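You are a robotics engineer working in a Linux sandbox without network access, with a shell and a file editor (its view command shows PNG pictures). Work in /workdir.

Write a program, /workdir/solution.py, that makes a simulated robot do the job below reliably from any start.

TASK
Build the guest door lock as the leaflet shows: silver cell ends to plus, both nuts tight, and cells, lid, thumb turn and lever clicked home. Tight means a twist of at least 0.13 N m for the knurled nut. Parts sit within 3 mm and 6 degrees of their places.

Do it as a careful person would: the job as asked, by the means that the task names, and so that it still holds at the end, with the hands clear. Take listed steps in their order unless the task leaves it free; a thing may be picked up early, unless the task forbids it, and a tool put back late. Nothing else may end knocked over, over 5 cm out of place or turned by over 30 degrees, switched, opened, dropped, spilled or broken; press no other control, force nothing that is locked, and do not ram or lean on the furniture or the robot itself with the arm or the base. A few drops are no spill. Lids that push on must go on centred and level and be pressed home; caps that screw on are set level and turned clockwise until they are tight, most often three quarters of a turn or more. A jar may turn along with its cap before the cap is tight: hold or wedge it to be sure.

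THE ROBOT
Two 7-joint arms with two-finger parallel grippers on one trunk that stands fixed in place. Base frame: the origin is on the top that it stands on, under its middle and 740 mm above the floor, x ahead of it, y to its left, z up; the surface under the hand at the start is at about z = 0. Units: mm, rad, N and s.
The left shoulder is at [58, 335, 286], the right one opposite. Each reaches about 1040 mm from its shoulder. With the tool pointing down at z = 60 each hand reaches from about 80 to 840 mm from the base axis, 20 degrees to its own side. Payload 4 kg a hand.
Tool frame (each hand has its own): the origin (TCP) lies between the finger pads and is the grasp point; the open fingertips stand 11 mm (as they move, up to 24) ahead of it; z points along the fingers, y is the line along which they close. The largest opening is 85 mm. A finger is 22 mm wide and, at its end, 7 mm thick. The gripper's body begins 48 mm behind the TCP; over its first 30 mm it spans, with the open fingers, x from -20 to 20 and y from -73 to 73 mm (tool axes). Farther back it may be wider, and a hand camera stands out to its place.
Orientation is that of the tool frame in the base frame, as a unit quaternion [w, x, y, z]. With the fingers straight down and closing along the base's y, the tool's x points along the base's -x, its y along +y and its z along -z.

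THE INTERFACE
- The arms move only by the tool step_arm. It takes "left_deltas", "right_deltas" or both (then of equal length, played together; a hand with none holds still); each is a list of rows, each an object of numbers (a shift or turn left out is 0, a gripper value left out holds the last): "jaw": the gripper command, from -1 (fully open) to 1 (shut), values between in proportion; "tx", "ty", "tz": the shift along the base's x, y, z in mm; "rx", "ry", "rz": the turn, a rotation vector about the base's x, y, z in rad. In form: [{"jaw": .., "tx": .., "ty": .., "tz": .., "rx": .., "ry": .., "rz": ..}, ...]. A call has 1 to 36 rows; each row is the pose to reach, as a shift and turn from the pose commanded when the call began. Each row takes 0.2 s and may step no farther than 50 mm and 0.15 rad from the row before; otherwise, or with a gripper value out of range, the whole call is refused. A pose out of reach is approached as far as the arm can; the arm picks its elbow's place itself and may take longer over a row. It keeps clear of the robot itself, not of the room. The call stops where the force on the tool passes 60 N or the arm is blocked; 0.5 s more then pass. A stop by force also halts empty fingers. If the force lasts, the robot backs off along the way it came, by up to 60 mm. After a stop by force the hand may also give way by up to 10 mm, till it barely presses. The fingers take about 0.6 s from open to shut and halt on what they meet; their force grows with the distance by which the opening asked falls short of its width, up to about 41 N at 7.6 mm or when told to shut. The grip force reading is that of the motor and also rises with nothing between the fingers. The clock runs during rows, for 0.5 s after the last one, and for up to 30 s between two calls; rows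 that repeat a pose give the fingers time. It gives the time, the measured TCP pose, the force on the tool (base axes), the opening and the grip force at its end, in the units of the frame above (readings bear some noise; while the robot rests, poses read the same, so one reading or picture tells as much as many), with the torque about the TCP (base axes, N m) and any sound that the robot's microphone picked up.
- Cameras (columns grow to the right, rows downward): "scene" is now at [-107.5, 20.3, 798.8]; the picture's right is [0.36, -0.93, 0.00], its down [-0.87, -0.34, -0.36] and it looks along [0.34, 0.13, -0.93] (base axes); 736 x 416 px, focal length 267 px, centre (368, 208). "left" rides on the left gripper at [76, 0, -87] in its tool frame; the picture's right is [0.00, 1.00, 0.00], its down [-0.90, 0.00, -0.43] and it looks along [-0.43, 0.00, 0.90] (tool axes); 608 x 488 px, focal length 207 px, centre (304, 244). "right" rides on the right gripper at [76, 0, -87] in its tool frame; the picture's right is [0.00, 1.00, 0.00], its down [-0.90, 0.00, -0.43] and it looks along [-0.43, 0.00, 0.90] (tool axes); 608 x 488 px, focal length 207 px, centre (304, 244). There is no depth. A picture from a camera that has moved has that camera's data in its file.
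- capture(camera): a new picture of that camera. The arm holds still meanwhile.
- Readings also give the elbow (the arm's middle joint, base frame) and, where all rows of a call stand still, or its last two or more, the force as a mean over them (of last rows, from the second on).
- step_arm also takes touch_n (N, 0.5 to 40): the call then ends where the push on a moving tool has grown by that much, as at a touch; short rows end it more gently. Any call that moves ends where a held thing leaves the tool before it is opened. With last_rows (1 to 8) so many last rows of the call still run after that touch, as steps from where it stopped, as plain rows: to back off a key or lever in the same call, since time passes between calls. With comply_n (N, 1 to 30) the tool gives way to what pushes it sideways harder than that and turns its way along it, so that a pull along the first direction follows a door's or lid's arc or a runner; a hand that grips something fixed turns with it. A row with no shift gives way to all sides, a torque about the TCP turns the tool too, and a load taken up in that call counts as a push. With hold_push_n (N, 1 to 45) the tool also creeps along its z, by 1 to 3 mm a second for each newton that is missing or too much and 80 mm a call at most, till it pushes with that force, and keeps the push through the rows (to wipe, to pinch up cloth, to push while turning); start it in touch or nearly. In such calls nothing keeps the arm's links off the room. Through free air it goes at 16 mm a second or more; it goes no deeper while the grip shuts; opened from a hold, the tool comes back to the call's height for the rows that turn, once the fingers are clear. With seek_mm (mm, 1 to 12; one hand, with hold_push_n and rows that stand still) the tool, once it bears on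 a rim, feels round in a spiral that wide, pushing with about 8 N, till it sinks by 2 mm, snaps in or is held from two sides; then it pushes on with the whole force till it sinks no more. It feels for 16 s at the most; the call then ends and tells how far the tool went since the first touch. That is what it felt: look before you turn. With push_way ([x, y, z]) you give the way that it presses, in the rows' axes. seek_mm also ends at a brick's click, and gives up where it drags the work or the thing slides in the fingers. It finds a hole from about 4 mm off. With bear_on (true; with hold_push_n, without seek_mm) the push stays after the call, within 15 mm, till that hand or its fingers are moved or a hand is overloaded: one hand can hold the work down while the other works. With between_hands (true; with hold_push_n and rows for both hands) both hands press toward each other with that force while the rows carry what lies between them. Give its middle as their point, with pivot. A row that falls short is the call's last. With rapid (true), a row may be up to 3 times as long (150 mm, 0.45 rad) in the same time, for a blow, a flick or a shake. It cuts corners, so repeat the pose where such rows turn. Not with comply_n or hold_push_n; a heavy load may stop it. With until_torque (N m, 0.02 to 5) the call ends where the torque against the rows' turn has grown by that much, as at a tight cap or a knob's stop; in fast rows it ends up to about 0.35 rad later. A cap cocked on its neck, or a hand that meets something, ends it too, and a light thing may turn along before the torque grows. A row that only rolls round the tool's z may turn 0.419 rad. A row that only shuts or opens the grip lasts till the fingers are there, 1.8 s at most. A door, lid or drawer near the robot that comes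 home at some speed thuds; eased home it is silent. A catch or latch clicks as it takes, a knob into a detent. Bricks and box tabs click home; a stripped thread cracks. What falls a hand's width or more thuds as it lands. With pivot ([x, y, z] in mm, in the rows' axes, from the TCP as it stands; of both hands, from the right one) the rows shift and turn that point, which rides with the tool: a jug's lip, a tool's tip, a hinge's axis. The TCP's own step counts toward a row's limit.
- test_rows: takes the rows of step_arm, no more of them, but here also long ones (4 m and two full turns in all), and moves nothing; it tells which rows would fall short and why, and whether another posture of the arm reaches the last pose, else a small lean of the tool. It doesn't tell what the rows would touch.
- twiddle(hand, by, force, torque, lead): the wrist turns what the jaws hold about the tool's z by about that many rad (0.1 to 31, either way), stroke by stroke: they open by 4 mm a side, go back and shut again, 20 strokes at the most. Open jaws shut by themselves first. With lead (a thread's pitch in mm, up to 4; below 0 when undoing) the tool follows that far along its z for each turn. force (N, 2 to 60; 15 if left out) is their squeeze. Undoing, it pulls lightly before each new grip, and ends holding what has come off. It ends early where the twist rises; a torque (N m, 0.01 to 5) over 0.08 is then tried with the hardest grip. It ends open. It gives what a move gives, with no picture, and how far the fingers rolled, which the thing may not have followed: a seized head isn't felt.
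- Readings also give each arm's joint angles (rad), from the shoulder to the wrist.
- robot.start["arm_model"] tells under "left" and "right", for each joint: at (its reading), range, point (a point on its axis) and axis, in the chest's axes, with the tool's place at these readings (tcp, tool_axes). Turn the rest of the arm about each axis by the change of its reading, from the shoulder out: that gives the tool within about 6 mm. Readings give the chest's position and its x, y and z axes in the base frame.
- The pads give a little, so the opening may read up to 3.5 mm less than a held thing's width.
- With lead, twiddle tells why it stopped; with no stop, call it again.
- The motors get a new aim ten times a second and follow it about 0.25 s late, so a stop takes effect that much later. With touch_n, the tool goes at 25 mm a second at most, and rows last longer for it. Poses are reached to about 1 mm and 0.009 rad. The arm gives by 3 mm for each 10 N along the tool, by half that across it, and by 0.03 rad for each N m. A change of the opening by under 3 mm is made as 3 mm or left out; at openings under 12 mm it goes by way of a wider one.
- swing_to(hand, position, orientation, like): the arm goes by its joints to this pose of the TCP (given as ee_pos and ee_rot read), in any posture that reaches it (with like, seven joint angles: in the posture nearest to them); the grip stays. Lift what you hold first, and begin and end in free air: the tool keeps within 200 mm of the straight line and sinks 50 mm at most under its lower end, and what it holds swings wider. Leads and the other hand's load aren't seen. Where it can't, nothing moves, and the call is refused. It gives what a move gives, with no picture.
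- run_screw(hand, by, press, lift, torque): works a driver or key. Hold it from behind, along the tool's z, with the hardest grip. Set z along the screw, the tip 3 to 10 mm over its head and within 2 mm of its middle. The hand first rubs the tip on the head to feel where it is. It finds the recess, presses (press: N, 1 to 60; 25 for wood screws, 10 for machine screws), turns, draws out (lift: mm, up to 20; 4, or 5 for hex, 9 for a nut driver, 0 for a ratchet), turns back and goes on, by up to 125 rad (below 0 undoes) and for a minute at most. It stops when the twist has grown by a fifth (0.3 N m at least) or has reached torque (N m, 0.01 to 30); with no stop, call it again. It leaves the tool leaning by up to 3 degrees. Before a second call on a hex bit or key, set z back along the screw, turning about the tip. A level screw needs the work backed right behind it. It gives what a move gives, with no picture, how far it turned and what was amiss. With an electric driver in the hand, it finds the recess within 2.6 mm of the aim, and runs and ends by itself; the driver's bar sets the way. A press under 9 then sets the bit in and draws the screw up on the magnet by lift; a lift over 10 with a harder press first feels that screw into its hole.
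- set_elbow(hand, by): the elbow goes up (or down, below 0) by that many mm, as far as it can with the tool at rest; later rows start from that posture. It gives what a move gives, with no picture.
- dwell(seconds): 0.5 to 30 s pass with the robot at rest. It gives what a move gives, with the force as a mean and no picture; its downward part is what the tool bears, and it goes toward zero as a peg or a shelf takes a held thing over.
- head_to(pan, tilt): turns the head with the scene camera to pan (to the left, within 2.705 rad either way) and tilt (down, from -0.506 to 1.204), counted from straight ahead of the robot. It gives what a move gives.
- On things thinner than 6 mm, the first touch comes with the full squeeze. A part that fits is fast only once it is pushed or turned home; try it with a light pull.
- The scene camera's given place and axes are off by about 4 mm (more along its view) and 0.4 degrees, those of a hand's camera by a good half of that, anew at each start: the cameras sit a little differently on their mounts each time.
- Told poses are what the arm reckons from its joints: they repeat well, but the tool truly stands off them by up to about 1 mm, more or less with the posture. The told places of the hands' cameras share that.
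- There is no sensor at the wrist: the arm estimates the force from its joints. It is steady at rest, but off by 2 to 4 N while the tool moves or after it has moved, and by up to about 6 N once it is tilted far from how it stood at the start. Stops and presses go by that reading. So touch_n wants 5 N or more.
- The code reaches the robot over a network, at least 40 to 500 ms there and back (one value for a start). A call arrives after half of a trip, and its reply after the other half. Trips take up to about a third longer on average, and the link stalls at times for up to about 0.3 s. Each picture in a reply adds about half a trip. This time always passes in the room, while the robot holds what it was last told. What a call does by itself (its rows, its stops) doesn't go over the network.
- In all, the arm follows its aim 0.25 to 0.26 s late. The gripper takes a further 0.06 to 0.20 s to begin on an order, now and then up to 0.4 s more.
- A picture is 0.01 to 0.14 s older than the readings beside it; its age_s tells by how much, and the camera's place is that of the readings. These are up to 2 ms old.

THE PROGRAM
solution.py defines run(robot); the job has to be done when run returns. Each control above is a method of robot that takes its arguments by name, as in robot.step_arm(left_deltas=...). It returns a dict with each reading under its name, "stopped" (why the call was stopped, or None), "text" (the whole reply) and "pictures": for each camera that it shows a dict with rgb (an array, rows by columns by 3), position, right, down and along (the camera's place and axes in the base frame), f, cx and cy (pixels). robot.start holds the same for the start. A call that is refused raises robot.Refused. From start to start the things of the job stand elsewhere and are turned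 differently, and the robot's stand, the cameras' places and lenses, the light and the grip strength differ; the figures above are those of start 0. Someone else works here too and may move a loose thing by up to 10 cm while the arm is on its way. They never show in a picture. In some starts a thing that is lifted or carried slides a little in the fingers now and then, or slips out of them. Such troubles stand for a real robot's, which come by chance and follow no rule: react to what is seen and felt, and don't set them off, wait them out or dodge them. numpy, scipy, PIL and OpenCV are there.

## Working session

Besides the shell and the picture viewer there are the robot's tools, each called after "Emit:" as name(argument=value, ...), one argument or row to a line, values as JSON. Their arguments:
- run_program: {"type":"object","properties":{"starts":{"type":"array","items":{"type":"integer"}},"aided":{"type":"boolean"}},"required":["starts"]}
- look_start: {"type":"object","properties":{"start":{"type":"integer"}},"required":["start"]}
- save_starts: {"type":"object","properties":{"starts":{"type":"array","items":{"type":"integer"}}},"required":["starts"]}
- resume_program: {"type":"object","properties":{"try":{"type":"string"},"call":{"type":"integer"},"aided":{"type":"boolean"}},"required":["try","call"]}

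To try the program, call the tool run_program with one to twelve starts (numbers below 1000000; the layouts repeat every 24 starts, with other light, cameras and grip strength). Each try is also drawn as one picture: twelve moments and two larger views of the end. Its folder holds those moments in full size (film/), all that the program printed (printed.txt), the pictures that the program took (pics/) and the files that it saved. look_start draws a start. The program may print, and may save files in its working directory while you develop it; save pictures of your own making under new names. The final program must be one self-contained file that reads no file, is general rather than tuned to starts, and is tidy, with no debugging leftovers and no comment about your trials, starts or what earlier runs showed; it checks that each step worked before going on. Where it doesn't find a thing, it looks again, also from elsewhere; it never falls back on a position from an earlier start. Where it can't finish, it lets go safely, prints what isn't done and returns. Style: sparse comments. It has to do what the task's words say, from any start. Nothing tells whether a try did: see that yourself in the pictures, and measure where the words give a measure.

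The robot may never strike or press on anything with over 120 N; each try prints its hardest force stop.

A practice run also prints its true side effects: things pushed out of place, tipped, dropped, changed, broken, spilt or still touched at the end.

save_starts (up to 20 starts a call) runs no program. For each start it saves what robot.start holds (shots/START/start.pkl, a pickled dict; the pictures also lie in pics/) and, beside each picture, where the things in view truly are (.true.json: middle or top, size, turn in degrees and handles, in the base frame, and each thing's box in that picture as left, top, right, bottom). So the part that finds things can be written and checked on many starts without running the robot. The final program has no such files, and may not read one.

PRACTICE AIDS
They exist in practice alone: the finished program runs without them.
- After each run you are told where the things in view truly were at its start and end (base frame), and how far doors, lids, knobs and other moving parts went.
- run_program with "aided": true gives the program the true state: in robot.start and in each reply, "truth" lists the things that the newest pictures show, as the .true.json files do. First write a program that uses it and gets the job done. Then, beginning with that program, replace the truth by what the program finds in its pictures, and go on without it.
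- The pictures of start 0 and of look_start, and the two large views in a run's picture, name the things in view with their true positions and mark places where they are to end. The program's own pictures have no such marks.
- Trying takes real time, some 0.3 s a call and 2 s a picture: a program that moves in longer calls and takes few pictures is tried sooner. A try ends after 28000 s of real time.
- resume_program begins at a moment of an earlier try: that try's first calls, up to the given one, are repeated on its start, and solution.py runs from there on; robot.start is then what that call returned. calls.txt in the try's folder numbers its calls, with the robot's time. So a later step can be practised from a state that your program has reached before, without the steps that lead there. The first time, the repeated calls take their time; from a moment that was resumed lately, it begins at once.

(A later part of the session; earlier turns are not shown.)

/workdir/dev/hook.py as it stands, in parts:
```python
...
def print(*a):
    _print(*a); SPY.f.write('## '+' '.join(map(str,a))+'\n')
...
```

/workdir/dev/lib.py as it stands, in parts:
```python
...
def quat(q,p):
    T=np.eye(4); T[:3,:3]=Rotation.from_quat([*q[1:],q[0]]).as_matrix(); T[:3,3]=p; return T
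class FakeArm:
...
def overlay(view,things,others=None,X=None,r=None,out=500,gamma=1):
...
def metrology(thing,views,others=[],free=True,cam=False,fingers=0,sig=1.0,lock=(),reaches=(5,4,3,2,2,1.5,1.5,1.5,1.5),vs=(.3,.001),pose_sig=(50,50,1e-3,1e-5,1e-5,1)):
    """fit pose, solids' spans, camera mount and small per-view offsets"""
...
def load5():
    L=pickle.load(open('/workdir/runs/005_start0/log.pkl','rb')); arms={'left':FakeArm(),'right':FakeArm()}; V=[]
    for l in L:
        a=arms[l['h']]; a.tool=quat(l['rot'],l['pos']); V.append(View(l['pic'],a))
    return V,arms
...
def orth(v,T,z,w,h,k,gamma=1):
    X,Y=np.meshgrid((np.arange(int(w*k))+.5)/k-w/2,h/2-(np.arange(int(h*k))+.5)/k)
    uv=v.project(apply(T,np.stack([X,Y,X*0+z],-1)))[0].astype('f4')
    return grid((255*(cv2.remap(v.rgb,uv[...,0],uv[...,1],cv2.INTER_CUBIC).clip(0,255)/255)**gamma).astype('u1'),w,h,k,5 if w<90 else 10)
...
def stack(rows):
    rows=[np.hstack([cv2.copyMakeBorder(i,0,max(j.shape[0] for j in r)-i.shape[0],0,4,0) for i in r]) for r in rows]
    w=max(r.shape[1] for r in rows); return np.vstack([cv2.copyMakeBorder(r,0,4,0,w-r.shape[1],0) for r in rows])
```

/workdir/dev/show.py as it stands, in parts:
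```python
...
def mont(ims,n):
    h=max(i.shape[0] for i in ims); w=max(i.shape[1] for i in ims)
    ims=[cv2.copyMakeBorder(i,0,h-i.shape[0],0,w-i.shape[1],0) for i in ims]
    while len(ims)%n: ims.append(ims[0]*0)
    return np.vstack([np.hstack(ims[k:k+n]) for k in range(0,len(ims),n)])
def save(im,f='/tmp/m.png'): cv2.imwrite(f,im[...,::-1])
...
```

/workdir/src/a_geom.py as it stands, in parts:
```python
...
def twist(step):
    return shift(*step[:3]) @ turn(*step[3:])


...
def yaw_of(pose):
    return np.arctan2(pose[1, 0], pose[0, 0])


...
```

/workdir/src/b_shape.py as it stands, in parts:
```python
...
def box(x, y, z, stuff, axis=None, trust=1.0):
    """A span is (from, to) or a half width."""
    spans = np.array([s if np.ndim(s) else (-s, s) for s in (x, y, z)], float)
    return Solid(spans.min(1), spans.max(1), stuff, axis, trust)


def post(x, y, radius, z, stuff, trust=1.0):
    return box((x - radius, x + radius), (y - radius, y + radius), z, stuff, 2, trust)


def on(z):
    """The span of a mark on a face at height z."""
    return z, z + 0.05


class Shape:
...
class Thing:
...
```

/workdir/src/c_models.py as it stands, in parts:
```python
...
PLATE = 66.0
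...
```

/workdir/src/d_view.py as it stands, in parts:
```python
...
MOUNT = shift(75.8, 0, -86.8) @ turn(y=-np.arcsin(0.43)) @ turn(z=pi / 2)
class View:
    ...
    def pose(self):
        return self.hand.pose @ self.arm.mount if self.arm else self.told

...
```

```bash
cd /workdir; for f in dev/build.sh dev/hook.py dev/lib.py dev/t_survey.py; do echo "#### $f"; cat $f; done
```

```text
#### dev/build.sh
#!/bin/bash
# build.sh [trial.py] -> dev build ; build.sh final -> clean build
cd /workdir
if [ "$1" = final ]; then cat src/*.py > solution.py; else cat src/*.py $1 dev/hook.py > solution.py; fi
python3 -m py_compile solution.py && wc -l solution.py
#### dev/hook.py


import pickle as _pk, time as _tm, traceback as _tb
class _Spy:
    def __init__(s, robot):
        s._r=robot; s.start=robot.start; s.Refused=robot.Refused; s.log=[]; s.last=robot.start; s.n=0; s.truth=robot.start.get('truth'); s.f=open('trace.txt','w'); s.t0=_tm.time()
    def __getattr__(s,name):
        def f(**k):
            try: r=getattr(s._r,name)(**k)
            except s.Refused as e:
                s.f.write(f'   REFUSED {name} {e}\n'); raise
            s.n+=1
            if r.get('truth') is not None: s.truth=r['truth']
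            if name=='capture':
                c=k['camera']; s.log.append(dict(n=s.n,h=c,pic=r['pictures'][c],last={a:b for a,b in s.last.items() if a not in('pictures','text','arm_model')},truth=r.get('truth'),tag=globals().get('TAG')))
                s.f.write(f'{s.n} capture {c} #{len(s.log)-1}\n')
            elif name=='test_rows': s.f.write(f"{s.n} test {r['text'][:150]}\n")
            else:
                s.last=r; h=k.get('hand') or ('left' if 'left_deltas' in k else 'right')
                known=('time','left_','right_','chest','head pan','left joints','right joints')
                extra=' | '.join(l for l in r['text'].split('\n') if not l.startswith(known))
                o={a:b for a,b in k.items() if not a.endswith('deltas') and a not in('hand','like','orientation','position')}
                s.f.write(f"{s.n} t{r['time']} {name[:5]} {h[0]} {o or ''} p{r[h+'_ee_pos']} F{r[h+'_contact_force']} w{r[h+'_opening']} g{r[h+'_finger_force']} ey{r[h+'_elbow'][1]} {extra[:260]}\n")
            s.f.flush()
            return r
        return f
_print=print
def print(*a):
    _print(*a); SPY.f.write('## '+' '.join(map(str,a))+'\n')
_run=run
def run(robot):
    global SPY
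    SPY=_Spy(robot); np.set_printoptions(precision=2,suppress=True,linewidth=170)
    try: globals().get('trial',_run)(SPY)
    finally:
        _pk.dump(dict(log=SPY.log,start=robot.start,extra=globals().get('EXTRA')),open('log.pkl','wb'))
        _print('real %.0f s, cpu %.0f s'%(_tm.time()-SPY.t0,_tm.process_time()))
#### dev/lib.py
import glob, sys, pickle, json
sys.path.insert(0,'/workdir/dev')
for _f in sorted(glob.glob('/workdir/src/*.py')):
    exec(compile(open(_f).read(),_f,'exec'))
from show import mont, save
np.set_printoptions(precision=2,suppress=True,linewidth=170)
def quat(q,p):
    T=np.eye(4); T[:3,:3]=Rotation.from_quat([*q[1:],q[0]]).as_matrix(); T[:3,3]=p; return T
class FakeArm:
    def __init__(s): s.mount=MOUNT.copy(); s.opening=85.1
def overlay(view,things,others=None,X=None,r=None,out=500,gamma=1):
    if X is None: X=things[0].middle; r=r or things[0].shape.radius*1.15
    uv,z=view.project(X); k=out/(2*r*view.f/z)
    M=np.array([[k,0,out/2-k*uv[0]],[0,k,out/2-k*uv[1]]])
    im=cv2.warpAffine((255*(view.rgb/255)**gamma).astype('u1'),M,(out,out),flags=cv2.INTER_CUBIC)
    for t in things:
        o=Outline(t,view,others if others is not None else things)
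        if not len(o.points): continue
        p=view.project(apply(t.pose,o.points))[0]@M[:,:2].T+M[:,2]
        for q,w in zip(p,o.weight): cv2.circle(im,(int(q[0]*8),int(q[1]*8)),7,(255,0,255) if w>.3 else (0,255,255),-1,cv2.LINE_AA,3)
    return im
def metrology(thing,views,others=[],free=True,cam=False,fingers=0,sig=1.0,lock=(),reaches=(5,4,3,2,2,1.5,1.5,1.5,1.5),vs=(.3,.001),pose_sig=(50,50,1e-3,1e-5,1e-5,1)):
    """fit pose, solids' spans, camera mount and small per-view offsets"""
    sh=thing.shape; n=len(sh.solids); lo0,hi0=sh.lo.copy(),sh.hi.copy(); arm=views[0].arm
    base=[v.hand.pose.copy() for v in views]; pose0=thing.pose.copy()
    N=12+6*n+6*len(views)
    for it,reach in enumerate(reaches):
        sh=thing.shape; H=np.zeros((N,N)); g=np.zeros(N); rs=[]
        for vi,v in enumerate(views):
            o=Outline(thing,v,others)
            if len(o.points)<3: continue
            X,off,cl,gain=o.measure(reach); w=o.weight*cl*robust(off,reach)/.3**2
            J=np.zeros((len(X),N)); J[:,:6]=jacobian(thing.pose,X,gain); J[:,6:12]=-jacobian(v.pose,X,gain)
            J[:,12+6*n+6*vi:18+6*n+6*vi]=-jacobian(v.hand.pose,X,gain)
            u=(o.points-sh.lo[o.solid])/(sh.hi-sh.lo)[o.solid]; gl=gain@thing.pose[:3,:3]
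            for k in range(3):
                J[np.arange(len(X)),12+6*o.solid+k]=gl[:,k]*(1-u[:,k]); J[np.arange(len(X)),15+6*o.solid+k]=gl[:,k]*u[:,k]
            H+=J.T@(J*w[:,None]); g+=J.T@(w*off); rs.append(np.sqrt((w*off**2).sum()/w.sum()))
        s=sig if free and it>=2 else 1e-4
        S=np.r_[pose_sig,np.array([3,3,3,.006,.006,.006])*(1 if cam else 1e-5),np.full(6*n,s),np.tile(np.repeat(vs,3),len(views))]
        for i,k in lock: S[12+6*i+k]=1e-4
        x=np.r_[untwist(inv(pose0)@thing.pose),untwist(inv(MOUNT)@arm.mount)*cam,np.c_[sh.lo-lo0,sh.hi-hi0].ravel(),np.ravel([untwist(inv(b)@v.hand.pose) for b,v in zip(base,views)])]
        H+=np.diag(1/S**2); g-=x/S**2
        def tie(d):
            r=np.zeros(N)
            for k,c in d.items(): r[k]=c
            H[:]+=np.outer(r,r)*1e6
        for i,so in enumerate(sh.solids):
            b=12+6*i
            for k in range(3):
                if so.hi[k]-so.lo[k]<.1: tie({b+k:1,b+3+k:-1})
            if so.axis is not None:
                u,v=(so.axis+1)%3,(so.axis+2)%3; tie({b+u:1,b+3+u:-1,b+v:-1,b+3+v:1})
        zs=[(12+6*i+2+3*e,(lo0,hi0)[e][i,2]) for i in range(n) for e in (0,1)]
        for (a,za),(b,zb) in itertools.combinations(zs,2):
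            if abs(za-zb)<1e-6: tie({a:1,b:-1})
        if fingers:
            for v in views:
                o=Outline(v.hand,v,[]); X,off,cl,gain=o.measure(reach); w=o.weight*cl*robust(off,reach)/.3**2*fingers
                J=-jacobian(v.pose,X,gain); H[6:12,6:12]+=J.T@(J*w[:,None]); g[6:12]+=J.T@(w*off)
        d=np.linalg.solve(H,g)
        thing.pose=thing.pose@twist(d[:6]); arm.mount=arm.mount@twist(d[6:12])
        thing.shape=Shape([so._replace(lo=so.lo+d[12+6*i:15+6*i],hi=so.hi+d[15+6*i:18+6*i]) for i,so in enumerate(sh.solids)],sh.spacing)
        for vi,v in enumerate(views): v.hand.pose=v.hand.pose@twist(d[12+6*n+6*vi:18+6*n+6*vi])
    print(thing.kind,'pose',thing.pose[:3,3],np.degrees(rotvec(thing.pose)),'rms',np.array(rs))
    if cam: print('mount',untwist(inv(MOUNT)@arm.mount)*[1,1,1,1e3,1e3,1e3])
    if free:
        for so in thing.shape.solids:
            if so.trust: print('  %-6s'%so.stuff,'c',(so.lo+so.hi)[:2]/2,'half',(so.hi-so.lo)[:2]/2,'z',np.r_[so.lo[2],so.hi[2]])
    return np.array([untwist(inv(b)@v.hand.pose)*[1,1,1,1e3,1e3,1e3] for b,v in zip(base,views)])
def load5():
    L=pickle.load(open('/workdir/runs/005_start0/log.pkl','rb')); arms={'left':FakeArm(),'right':FakeArm()}; V=[]
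    for l in L:
        a=arms[l['h']]; a.tool=quat(l['rot'],l['pos']); V.append(View(l['pic'],a))
    return V,arms
from show import grid
def orth(v,T,z,w,h,k,gamma=1):
    X,Y=np.meshgrid((np.arange(int(w*k))+.5)/k-w/2,h/2-(np.arange(int(h*k))+.5)/k)
    uv=v.project(apply(T,np.stack([X,Y,X*0+z],-1)))[0].astype('f4')
    return grid((255*(cv2.remap(v.rgb,uv[...,0],uv[...,1],cv2.INTER_CUBIC).clip(0,255)/255)**gamma).astype('u1'),w,h,k,5 if w<90 else 10)
def deg(x,y,a,z=0): return flat(x,y,z,radians(a))
def stack(rows):
    rows=[np.hstack([cv2.copyMakeBorder(i,0,max(j.shape[0] for j in r)-i.shape[0],0,4,0) for i in r]) for r in rows]
    w=max(r.shape[1] for r in rows); return np.vstack([cv2.copyMakeBorder(r,0,4,0,w-r.shape[1],0) for r in rows])
#### dev/t_survey.py

class B: pass
def run(robot):
    global TAG
    b=B(); b.robot=robot; b.reading=robot.start
    arms={s:Arm(b,s) for s in('left','right')}
    v=View(robot.start['pictures']['scene'])
    X,Y=np.meshgrid(np.arange(150,450,3.),np.arange(-650,350,3.),indexing='ij')
    im=sample(v.rgb,v.project(np.stack([X,Y,X*0+62],-1))[0]); w=np.median(im.reshape(-1,3),0); l=np.log((im+8)/(w+8))
    m=((l[...,0]-l[...,1]>.35)&(l[...,1]-l[...,2]<.4)).astype('f4')
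    k=cv2.blur(m,(123,43)); i=np.unravel_index(k.argmax(),k.shape); dx,dy=X[i],Y[i]; print('door',dx,dy,k.max())
    wall=dy+750
    def goto(a,x,y,z,yaw):
        T=flat(x,y,z,yaw)@DOWN
        best=None
        for sw in sorted(np.arange(-1.2,1.21,.1),key=abs):
            q=a.solve(T,sw); P,_=a.chain(q)
            if abs(q[6])<2.8 and P[1,1]<wall-85: best=q; break
        if best is None or not a.reaches(T,5): print('no posture',x,y,z,yaw); return False
        q0=a.joints; zs=[a.chain(q0+(q-q0)*f)[1][2,3] for f in np.linspace(0,1,9)]
        try: a.swing(T,best)
        except robot.Refused as e: print('refused',x,y,z,e); return False
        print(a.side,'sw%.1f'%sw,'dq',a.joints-best,'err',a.tool[:3,3]-T[:3,3],'minz %.0f'%min(zs))
        a.move(T,rest=2); return True
    L,R=arms['left'],arms['right']
    def park(a): goto(a,320,min(480,wall-130) if a is L else min(-520,dy-300),330,-pi)
    park(L)
    for a in (R,L):
        if a is R: poses=[(400,dy-150,-pi),(330,dy-430,-pi),(230,min(-540,dy-430),-pi/2*3-.8),(230,-130,-.3)]
        else: poses=[(400,dy+150,-pi),(400,dy+450,-pi),(230,130,-pi/2*3-.8)]+([(230,540,-.3)] if wall>680 else [])
        TAG='survey'
        for x,y,yaw in poses:
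            if goto(a,x,y,210,yaw): a.look()
        TAG='door'
        for ox,oy,z,yaw in ((60,100,140,0),(0,-60,140,-pi/2),(-40,-110,140,-pi),(0,60,140,pi/2)):
            if goto(a,dx+ox,dy+oy,210,yaw):
                a.move(flat(dx+ox,dy+oy,z,yaw)@DOWN,rest=3); a.look(); a.move(flat(dx+ox,dy+oy,210,yaw)@DOWN)
        park(a)
    if abs(dy+330)<40 and any(t['name']=='cell holder' and abs(t['centre'][0]-347)<3 for t in robot.start['truth']):
        for TAG,x,y,z,y0,a in (('holder',347,-31,50,24,R),('board',488,-329,50,44,R),('nut',422,-498,50,0,R)):
            for k in range(4):
                yaw=radians(y0)+k*pi/2; c=np.array([x,y])+(20 if k%2 else 55)*np.array([np.cos(yaw),np.sin(yaw)])
                if goto(a,*c,150,yaw):
                    a.move(flat(*c,z,yaw)@DOWN,rest=3); a.look(); a.move(flat(*c,150,yaw)@DOWN)
```

```bash
cd /workdir; sed -n 125,150p runs/007_start10/trace.txt; ls runs/007_start10 runs/007_start10/film; cat dev/show.py; cat shots/10/pics/*scene*.true.json | python3 -c "
import json,sys
d=json.load(sys.stdin)
for t in (d if isinstance(d,list) else d.get('things',d)): print(t)
"
```

```text
98 t246.5 swing r  p[477.0, -497.9, 150.2] F[1.0, 0.7, 0.9] w85.3 g0.1 ey-402.3 
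## right sw0.0 dq [ 0.04 -0.    0.07  0.   -0.04 -0.    0.04] err [0.  0.1 0.2] minz 150
99 t247.7 step_ r  p[477.4, -497.8, 149.2] F[0.0, -1.4, 0.5] w85.3 g0.1 ey-403.0 
100 t249.6 step_ r  p[476.1, -498.6, 50.1] F[1.9, -0.4, 0.0] w85.3 g0.0 ey-426.9 
101 capture right #21
102 t251.2 step_ r  p[477.5, -497.4, 150.5] F[1.5, -2.0, -1.6] w85.3 g0.0 ey-405.1 
103 t256.6 swing r  p[421.7, -478.2, 150.0] F[2.6, -0.4, -1.1] w85.3 g0.1 ey-394.1 
## right sw0.0 dq [ 0.01 -0.    0.03  0.   -0.02 -0.    0.02] err [-0.3 -0.2  0. ] minz 150
104 t257.8 step_ r  p[421.8, -478.2, 150.0] F[2.4, -0.4, -0.6] w85.3 g0.0 ey-394.1 
105 t259.7 step_ r  p[421.8, -477.8, 50.0] F[2.3, -1.8, 1.1] w85.3 g0.0 ey-418.1 
106 capture right #22
107 t261.3 step_ r  p[422.4, -478.3, 150.4] F[2.3, -0.3, -1.2] w85.3 g0.0 ey-390.9 
108 t267.1 swing r  p[367.4, -497.9, 149.4] F[2.7, 0.1, -1.7] w85.3 g0.1 ey-400.0 
## right sw0.0 dq [-0.01  0.   -0.01 -0.    0.   -0.   -0.  ] err [ 0.4  0.1 -0.6] minz 150
109 t268.4 step_ r  p[366.4, -497.7, 150.6] F[3.1, 0.5, -1.6] w85.3 g0.1 ey-399.1 
110 t269.8 step_ r  p[366.7, -497.3, 70.5] F[2.3, -1.4, 4.2] w85.5 g0.8 ey-435.0 stops so far: 1, the hardest at 60 N | stopped in row 4 (right hand): the force on the tool passed its limit at 60 N (the readings are from after the stop); the commanded pose is now the measured one
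111 capture right #23
112 t271.2 step_ r  p[368.0, -498.3, 149.9] F[-0.2, -0.3, -1.6] w85.3 g0.0 ey-398.0 stops so far: 1, the hardest at 60 N
113 t276.5 swing r  p[422.2, -517.6, 150.0] F[0.1, 0.2, -0.3] w85.3 g0.1 ey-417.9 stops so far: 1, the hardest at 60 N
## right sw0.0 dq [-0.02  0.   -0.03 -0.    0.01  0.   -0.01] err [0.2 0.4 0. ] minz 150
114 t277.7 step_ r  p[421.6, -518.5, 150.1] F[0.1, 0.8, -0.3] w85.3 g0.1 ey-418.9 stops so far: 1, the hardest at 60 N
115 t279.6 step_ r  p[421.7, -517.8, 50.0] F[0.4, -0.6, -0.6] w85.3 g0.1 ey-450.0 stops so far: 1, the hardest at 60 N
116 capture right #24
117 t281.2 step_ r  p[422.0, -518.1, 150.1] F[1.5, -1.1, -1.4] w85.3 g0.1 ey-417.9 stops so far: 1, the hardest at 60 N
runs/007_start10:
calls.txt
film
film.png
log.pkl
pics
printed.txt
solution.py
trace.txt

runs/007_start10/film:
00_0s.png
01_24s.png
02_43s.png
03_64s.png
04_88s.png
05_107s.png
06_123s.png
07_159s.png
08_179s.png
09_219s.png
10_246s.png
11_281s.png
import numpy as np, cv2, pickle, sys
def mont(ims,n):
    h=max(i.shape[0] for i in ims); w=max(i.shape[1] for i in ims)
    ims=[cv2.copyMakeBorder(i,0,h-i.shape[0],0,w-i.shape[1],0) for i in ims]
    while len(ims)%n: ims.append(ims[0]*0)
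    return np.vstack([np.hstack(ims[k:k+n]) for k in range(0,len(ims),n)])
def save(im,f='/tmp/m.png'): cv2.imwrite(f,im[...,::-1])
def proj(pic,X):
    d=np.asarray(X,float)-np.array(pic['position']); z=d@np.array(pic['along'])
    return np.stack([pic['cx']+pic['f']*(d@np.array(pic['right']))/z, pic['cy']+pic['f']*(d@np.array(pic['down']))/z],-1)
def crop(pic,X,r,out=400):
    u,v=proj(pic,X); z=(np.asarray(X)-np.array(pic['position']))@np.array(pic['along']); k=out/(2*r*pic['f']/z)
    M=np.array([[k,0,out/2-k*u],[0,k,out/2-k*v]])
    return cv2.warpAffine(pic['rgb'],M,(out,out),flags=cv2.INTER_CUBIC)
def ortho(pic,c,yaw,z,w,h,k):
    xs=(np.arange(int(w*k))+.5)/k-w/2; ys=h/2-(np.arange(int(h*k))+.5)/k
    X,Y=np.meshgrid(xs,ys); ca,sa=np.cos(yaw),np.sin(yaw)
    P=np.stack([c[0]+ca*X-sa*Y,c[1]+sa*X+ca*Y,X*0+z],-1)
    uv=(proj(pic,P)-.5).astype('f4')
    return cv2.remap(pic['rgb'],uv[...,0],uv[...,1],cv2.INTER_CUBIC)
def grid(im,w,h,k,st=10):
    im=np.ascontiguousarray(im)
    for x in np.arange(-int(w/2/st)*st,w/2,st):
        u=int(round((x+w/2)*k)); cv2.line(im,(u,0),(u,8),(255,0,255)); cv2.line(im,(u,im.shape[0]-8),(u,im.shape[0]),(255,0,255))
        if x%(2*st)==0: cv2.putText(im,'%d'%x,(u-10,20),0,.4,(255,0,255))
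    for y in np.arange(-int(h/2/st)*st,h/2,st):
        v=int(round((h/2-y)*k)); cv2.line(im,(0,v),(8,v),(255,0,255)); cv2.putText(im,'%d'%y,(10,v+4),0,.4,(255,0,255))
    return im
def plane(pic,o,ex,ey,w,h,k):
    xs=(np.arange(int(w*k))+.5)/k-w/2; ys=h/2-(np.arange(int(h*k))+.5)/k
    X,Y=np.meshgrid(xs,ys)
    P=np.asarray(o)+X[...,None]*ex+Y[...,None]*ey
    uv=(proj(pic,P)-.5).astype('f4')
    return cv2.remap(pic['rgb'],uv[...,0],uv[...,1],cv2.INTER_CUBIC)
{'name': 'spring cassette', 'centre': [541.0, -222.0, 7.0], 'size': [40.0, 40.0, 14.0], 'yaw': -151.0, 'tilt': 0, 'foot_top_z': [0.0, 14.0], 'box': [355, 170, 370, 183]}
{'name': 'lock circuit board', 'centre': [488.0, -329.0, 7.0], 'size': [44.0, 42.0, 13.0], 'yaw': 44.0, 'tilt': 0, 'foot_top_z': [0.0, 13.0], 'box': [388, 174, 403, 187]}
{'name': 'square spindle', 'centre': [454.0, 4.0, 41.0], 'size': [8.0, 8.0, 70.0], 'yaw': -80.0, 'tilt': 0, 'foot_top_z': [6.0, 76.0], 'box': [300, 200, 306, 212]}
{'name': 'brass tailpiece', 'centre': [463.0, -45.0, 34.0], 'size': [6.0, 6.0, 56.0], 'yaw': -80.0, 'tilt': 0, 'foot_top_z': [6.0, 62.0]}
{'name': 'cell holder', 'centre': [347.0, -31.0, 7.0], 'size': [118.0, 44.0, 14.0], 'yaw': 24.0, 'tilt': 0, 'foot_top_z': [0.0, 14.0], 'box': [307, 221, 341, 254]}
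{'name': 'lock cover', 'centre': [401.0, -649.0, 13.0], 'size': [183.0, 56.0, 26.0], 'yaw': -119.0, 'tilt': 0, 'foot_top_z': [0.0, 26.0], 'box': [461, 162, 498, 183]}
{'name': 'lock cell', 'centre': [170.0, -103.0, 7.0], 'size': [50.0, 14.0, 14.0], 'yaw': -2.0, 'tilt': 0, 'foot_top_z': [0.0, 14.0], 'box': [360, 274, 369, 292]}
{'name': 'lock cell', 'centre': [394.0, -132.0, 7.0], 'size': [50.0, 14.0, 14.0], 'yaw': -62.0, 'tilt': 0, 'foot_top_z': [0.0, 14.0], 'box': [344, 210, 357, 223]}
{'name': 'lock cell', 'centre': [510.0, 90.0, 7.0], 'size': [50.0, 14.0, 14.0], 'yaw': 1.0, 'tilt': 0, 'foot_top_z': [0.0, 14.0], 'box': [274, 200, 280, 214]}
{'name': 'lock cell', 'centre': [95.0, 88.0, 7.0], 'size': [50.0, 14.0, 14.0], 'yaw': 20.0, 'tilt': 0, 'foot_top_z': [0.0, 14.0], 'box': [297, 324, 312, 343]}
{'name': 'knurled nut', 'centre': [283.0, -650.0, 7.0], 'size': [18.0, 18.0, 14.0], 'yaw': -109.0, 'tilt': 0, 'foot_top_z': [0.0, 14.0]}
{'name': 'knurled nut', 'centre': [422.0, -498.0, 7.0], 'size': [18.0, 18.0, 14.0], 'yaw': -44.0, 'tilt': 0, 'foot_top_z': [0.0, 14.0]}
{'name': 'battery lid', 'centre': [144.0, -584.0, 13.0], 'size': [126.0, 56.0, 26.0], 'yaw': -50.0, 'tilt': 0, 'foot_top_z': [0.0, 26.0]}
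{'name': 'thumb turn', 'centre': [280.0, -837.0, 11.0], 'size': [34.0, 24.0, 22.0], 'yaw': 9.0, 'tilt': 0, 'foot_top_z': [0.0, 22.0]}
{'name': 'door lever', 'centre': [588.0, -609.0, 17.0], 'size': [26.0, 128.0, 46.0], 'yaw': -43.0, 'tilt': 91, 'foot_top_z': [-1.0, 35.0], 'box': [441, 129, 457, 153]}
{'name': 'spindle block', 'centre': [463.0, -45.0, 13.0], 'size': [150.0, 40.0, 26.0], 'yaw': -80.0, 'tilt': 0, 'foot_top_z': [0.0, 26.0], 'box': [295, 191, 343, 222]}
```

```bash
cd /workdir/dev; cat >> lib.py <<'EOF'
def load(run):
    D=pickle.load(open(f'/workdir/runs/{run}/log.pkl','rb')); arms={'left':FakeArm(),'right':FakeArm()}; V=[]
    for l in D['log']:
        h=l['h']; a=arms.get(h)
        if a: a.tool=quat(l['last'][h+'_ee_rot'],l['last'][h+'_ee_pos']); a.opening=l['last'][h+'_opening']; a.side=h
        v=View(l['pic'],a); v.tag=l['tag']; v.truth=l['truth']; v.h=h; v.n=l['n']; V.append(v)
    return V,arms,D
def u8(v): return v.rgb.clip(0,255).astype('u1')
EOF
cat > /tmp/a.py <<'EOF'
from lib import *
V,arms,D=load('007_start10')
for i,v in enumerate(V): print(i,v.h,v.tag,v.hand.pose[:3,3],np.degrees(yaw_of(v.hand.pose)))
save(mont([u8(V[i]) for i in (23,13,14,17,18,21)],3))
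EOF
python3 /tmp/a.py 2>&1 || (cp /tmp/a.py a_.py; python3 a_.py)
```

```text
Traceback (most recent call last):
  File "/tmp/a.py", line 1, in <module>
    from lib import *
ModuleNotFoundError: No module named 'lib'
0 right survey [ 399.7 -499.9  210.3] 0.2294126810732174
1 right survey [ 330.  -779.7  209.7] -0.3436590572935564
2 right survey [ 229.6 -780.   209.1] -135.8437881041611
3 right survey [ 230.  -129.9  209.3] 162.62114852356038
4 right door [ 347.1 -249.5  140.6] 179.65622944812853
5 right door [ 287.5 -410.3  140. ] 89.83809128109914
6 right door [ 247.8 -459.6  140.2] 0.2294113046104662
7 right door [ 287.  -289.7  140.5] -90.32410464969581
8 left survey [ 399.5 -199.4  209.6] -0.00011459155902601188
9 left survey [400.4  99.  209.8] -0.00034377192689895357
10 left survey [230.  129.9 209.7] -135.8441566090561
11 left door [ 348.  -250.2  139.9] -179.99908327852853
12 left door [ 287.9 -290.2  139.9] -90.40497271440101
13 right holder [397.2  -8.7  50.6] -155.9864786812046
14 right holder [337.6 -13.2  50.5] -65.91796743500292
15 right holder [296.4 -54.1  50.1] 23.541393464789206
16 right holder [355.  -49.4  49.6] 114.2403839678374
17 right board [ 528.  -290.9   50.1] -136.20561614851775
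18 right board [ 473.8 -314.8   50.1] -46.15635035952441
19 right board [ 448.  -367.3   49.6] 44.049774232813284
20 right board [ 501.5 -342.8   50.2] 134.4605058312645
21 right nut [ 476.1 -498.6   50.1] 179.77104705475026
22 right nut [ 421.8 -477.8   50. ] -90.32364615597265
23 right nut [ 366.7 -497.3   70.5] 0.005500240809616967
24 right nut [ 421.7 -517.8   50. ] 89.59479350877552
```

View /tmp/m.png

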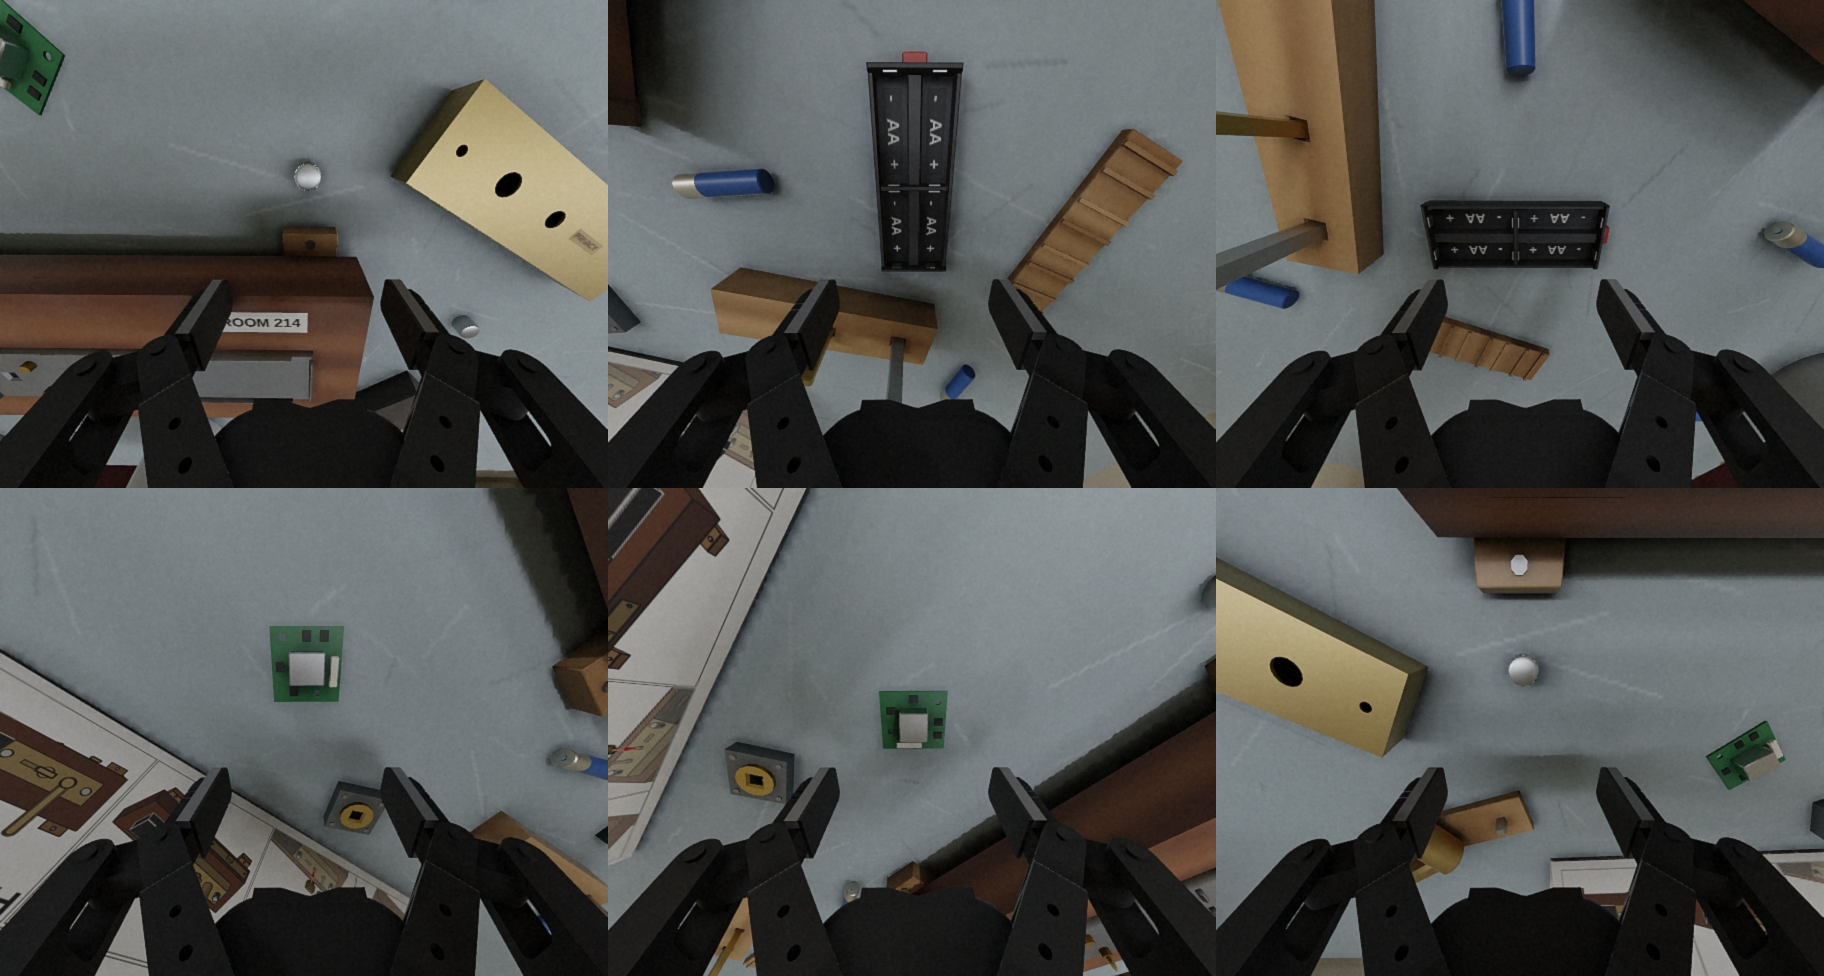

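```bash
cd /workdir/dev; cat > p <<'EOF'
#!/bin/bash
# run a snippet from stdin with lib loaded
cd /workdir/dev; { echo "from lib import *"; cat; } > /workdir/dev/_snip$$.py; python3 _snip$$.py; rm _snip$$.py
EOF
chmod +x p; rm -f a_.py; ./p <<'EOF'
V,arms,D=load('007_start10')
TOP=60.;PLATE=64.
def door(TOP,PLATE): return Shape([
        box(185, (-60, 70), (20, TOP), 'door'),
        box(151.3, 24, (TOP, PLATE), 'steel'),
        box((91.5, 148), (42, 58.3), on(TOP), 'white'),
        box((-106, -96.5), 4.75, on(PLATE), 'black'),
        box((-61, -53.6), 3.7, on(PLATE), 'black'),
        post(-36.3, 14, 3.5, (PLATE, PLATE + 4), 'brass'), post(-36.3, -14, 3.5, (PLATE, PLATE + 4), 'brass'),
        post(-4.3, 7, 3.5, (PLATE, PLATE + 4), 'brass'), post(-4.3, -14, 3.5, (PLATE, PLATE + 4), 'brass'),
        post(-36.3, -14, 1.5, (PLATE + 4, PLATE + 9), 'brass'), post(-4.3, 7, 1.5, (PLATE + 4, PLATE + 9), 'brass'),
        post(-140.3, 0, 3.9, (PLATE, PLATE + 20), 'steel'), post(15.7, 0, 3.9, (PLATE, PLATE + 20), 'steel'),
        post(-140.3, 0, 2.2, (PLATE + 20, PLATE + 32), 'steel'), post(15.7, 0, 2.2, (PLATE + 20, PLATE + 32), 'steel')])
t=Thing('door',deg(290,-350,-90),door(60.,64.))
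metrology(t,V[4:8]+[V[0],V[23]],cam=True,free=False,fingers=1,reaches=(8,8,6,5,4,3,2,2,1.5,1.5))
metrology(t,V[4:8]+[V[0],V[23]],cam=True,free=True,fingers=1,reaches=(2,2,2,1.5,1.5,1.5,1.5))
pickle.dump(arms['right'].mount,open('/tmp/m10.pkl','wb'))
T=deg(488,-329,44)
H=deg(347,-31,24)
save(stack([[orth(V[i],T,1.6,60,60,7) for i in (17,18,19,20)],[orth(V[i],H,14,130,60,6.5,.6) for i in (13,14)],[orth(V[i],H,3,130,60,6.5,.6) for i in (15,16)]]))
EOF
```

```text
door pose [ 293.2  -350.13   -0.  ] [  0.     0.   -90.43] rms [0.31 0.21 0.27 0.19 0.21 0.23]
mount [-0.68 -0.66  5.2   0.24 -2.82  4.91]
door pose [ 293.3  -350.22   -0.  ] [  0.     0.   -90.24] rms [0.19 0.2  0.16 0.15 0.18 0.17]
mount [-1.05 -0.65  5.24  0.57 -0.19  3.7 ]
  door   c [0.07 5.12] half [184.88  65.09] z [19.34 60.09]
  steel  c [0.28 0.15] half [151.01  23.84] z [60.09 64.07]
  white  c [119.67  49.58] half [28.06  8.32] z [60.09 60.14]
  black  c [-100.99   -0.53] half [4.79 4.92] z [64.07 64.12]
  black  c [-57.12   0.12] half [3.58 3.51] z [64.07 64.12]
  brass  c [-36.33  14.02] half [3.55 3.55] z [64.07 67.9 ]
  brass  c [-36.3  -14.12] half [3.45 3.45] z [64.07 67.9 ]
  brass  c [-4.34  7.  ] half [3.45 3.45] z [64.07 67.9 ]
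  brass  c [ -4.46 -13.9 ] half [3.43 3.43] z [64.07 67.9 ]
  brass  c [-36.22 -13.96] half [1.55 1.55] z [67.9  72.85]
  brass  c [-4.59  6.95] half [1.37 1.37] z [67.9  72.85]
  steel  c [-140.06    0.18] half [3.93 3.93] z [64.07 83.44]
  steel  c [15.54  0.25] half [3.85 3.85] z [64.07 83.44]
  steel  c [-140.68    0.16] half [2.15 2.15] z [83.44 95.05]
  steel  c [15.72  0.12] half [2.22 2.22] z [83.44 95.05]
```

View /tmp/m.png

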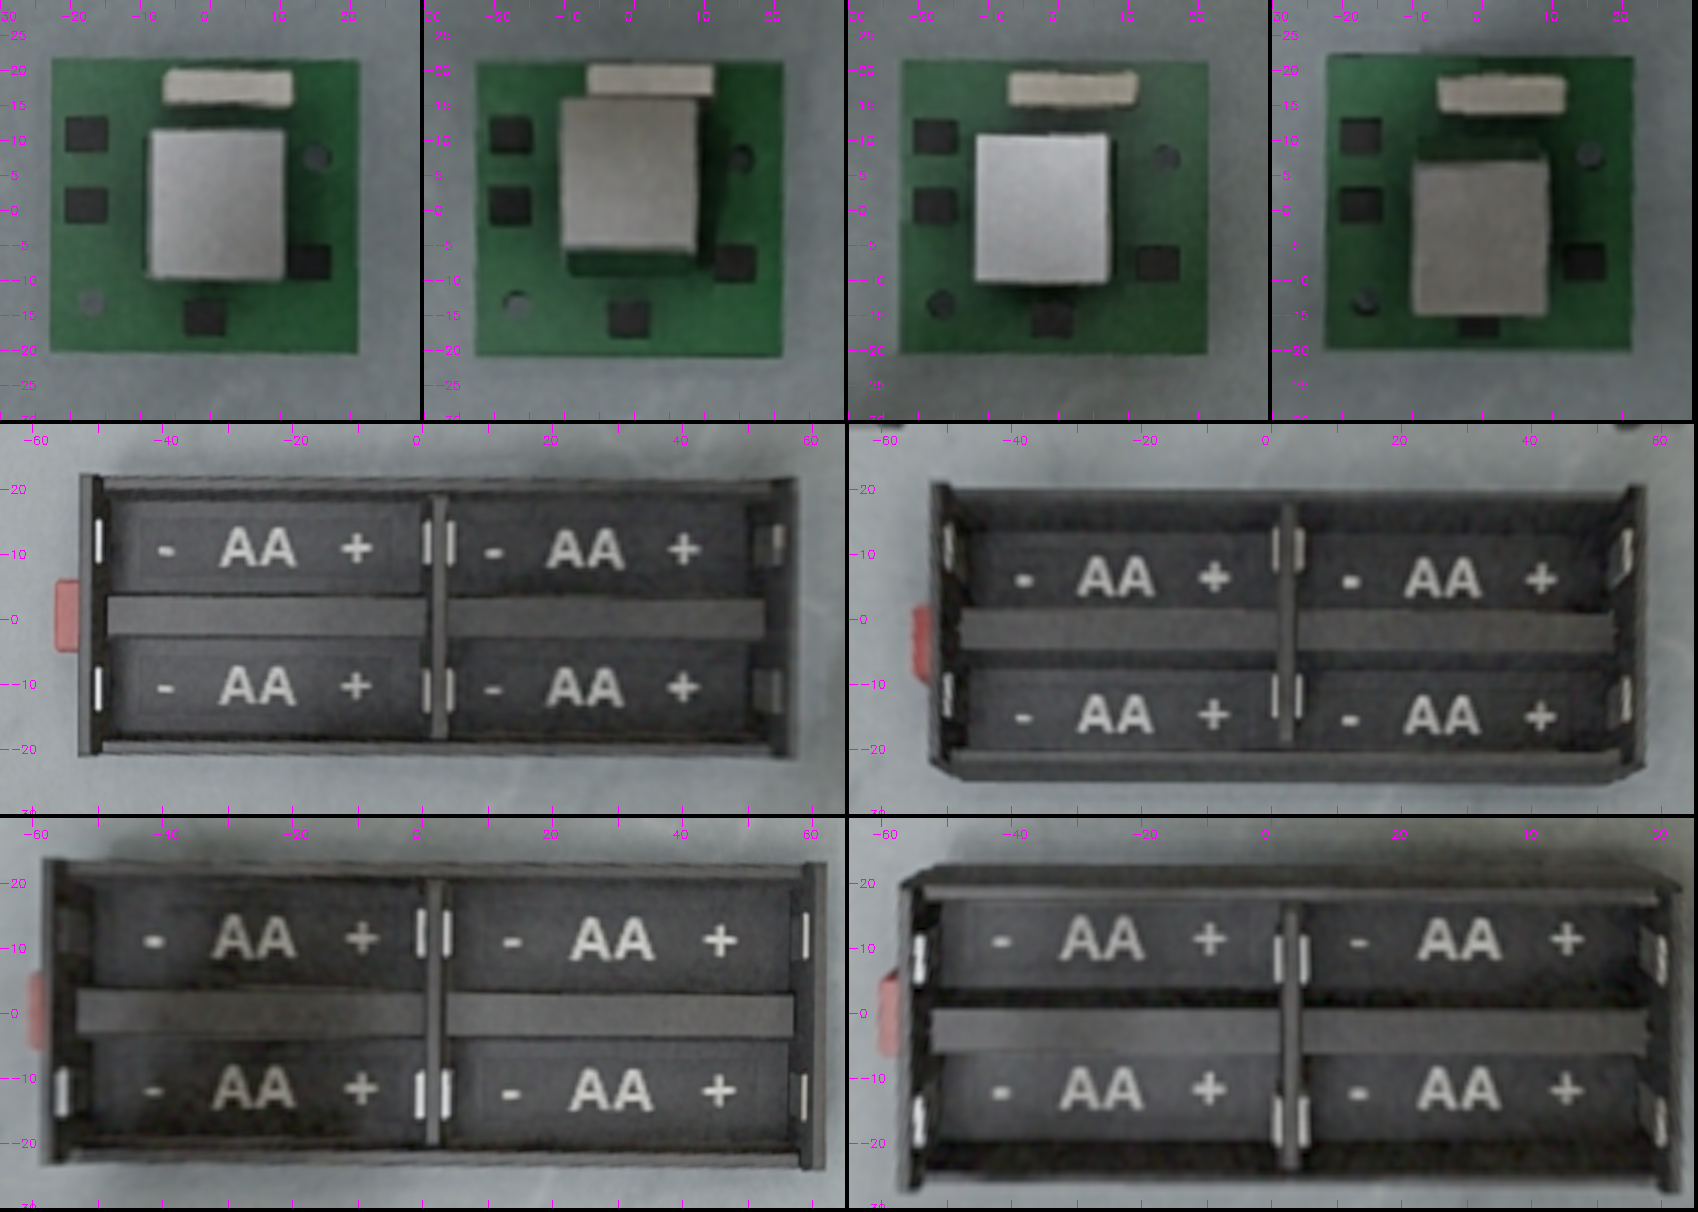

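```bash
cd /workdir/dev; ./p <<'EOF'
V,arms=load5()
arms['right'].mount=MOUNT@twist([-1.08,-2.1,1.2,0,.0003,-.0051])
import json
tr=json.load(open(glob.glob('/workdir/shots/0/pics/*scene*.true.json')[0]))
tr=tr if isinstance(tr,list) else tr['things']
for t in tr: print(t['name'],t['centre'],t['size'],t['yaw'],t['tilt'],t['foot_top_z'])
T={t['name']:np.array(t['centre']) for t in tr}
def c(i,X,r): return overlay(V[i],[],X=np.array(X,float),r=r,out=440,gamma=.8)
rows=[]
rows.append([c(i,T['thumb turn'],30) for i in (19,20,21,22)])
rows.append([c(i,T['door lever'],80) for i in (33,34,12,14)])
rows.append([c(i,T['lever rest'],80) for i in (23,24,25,26)])
save(stack(rows))
EOF
```

```text
spring cassette [413.0, 304.0, 7.0] [40.0, 40.0, 14.0] 92.0 0 [0.0, 14.0]
lock circuit board [112.0, 153.0, 7.0] [44.0, 42.0, 13.0] 43.0 0 [0.0, 13.0]
square spindle [477.0, 405.0, 41.0] [8.0, 8.0, 70.0] -93.0 0 [6.0, 76.0]
brass tailpiece [474.0, 355.0, 34.0] [6.0, 6.0, 56.0] -93.0 0 [6.0, 62.0]
cell holder [216.0, 415.0, 7.0] [118.0, 44.0, 14.0] 88.0 0 [0.0, 14.0]
lock cover [484.0, 9.0, 13.0] [183.0, 56.0, 26.0] 59.0 0 [0.0, 26.0]
lock cell [279.0, 596.0, 7.0] [50.0, 14.0, 14.0] 92.0 0 [0.0, 14.0]
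lock cell [381.0, 404.0, 7.0] [50.0, 14.0, 14.0] -149.0 0 [0.0, 14.0]
lock cell [147.0, 290.0, 7.0] [50.0, 14.0, 14.0] 30.0 0 [0.0, 14.0]
lock cell [231.0, 278.0, 7.0] [50.0, 14.0, 14.0] -139.0 0 [0.0, 14.0]
knurled nut [596.0, -234.0, 7.0] [18.0, 18.0, 14.0] 86.0 0 [0.0, 14.0]
battery lid [308.0, -367.0, 13.0] [126.0, 56.0, 26.0] -104.0 0 [0.0, 26.0]
thumb turn [370.0, -205.0, 11.0] [34.0, 24.0, 22.0] 7.0 0 [0.0, 22.0]
door lever [115.0, -152.0, 11.0] [26.0, 128.0, 46.0] -108.0 90 [-4.0, 26.0]
leaflet [673.0, 87.0, 133.0] [420.0, 193.0, 265.0] -90.0 0 [0.0, 265.0]
lever rest [495.0, -200.0, 20.0] [40.0, 134.0, 40.0] 180.0 0 [0.0, 40.0]
```

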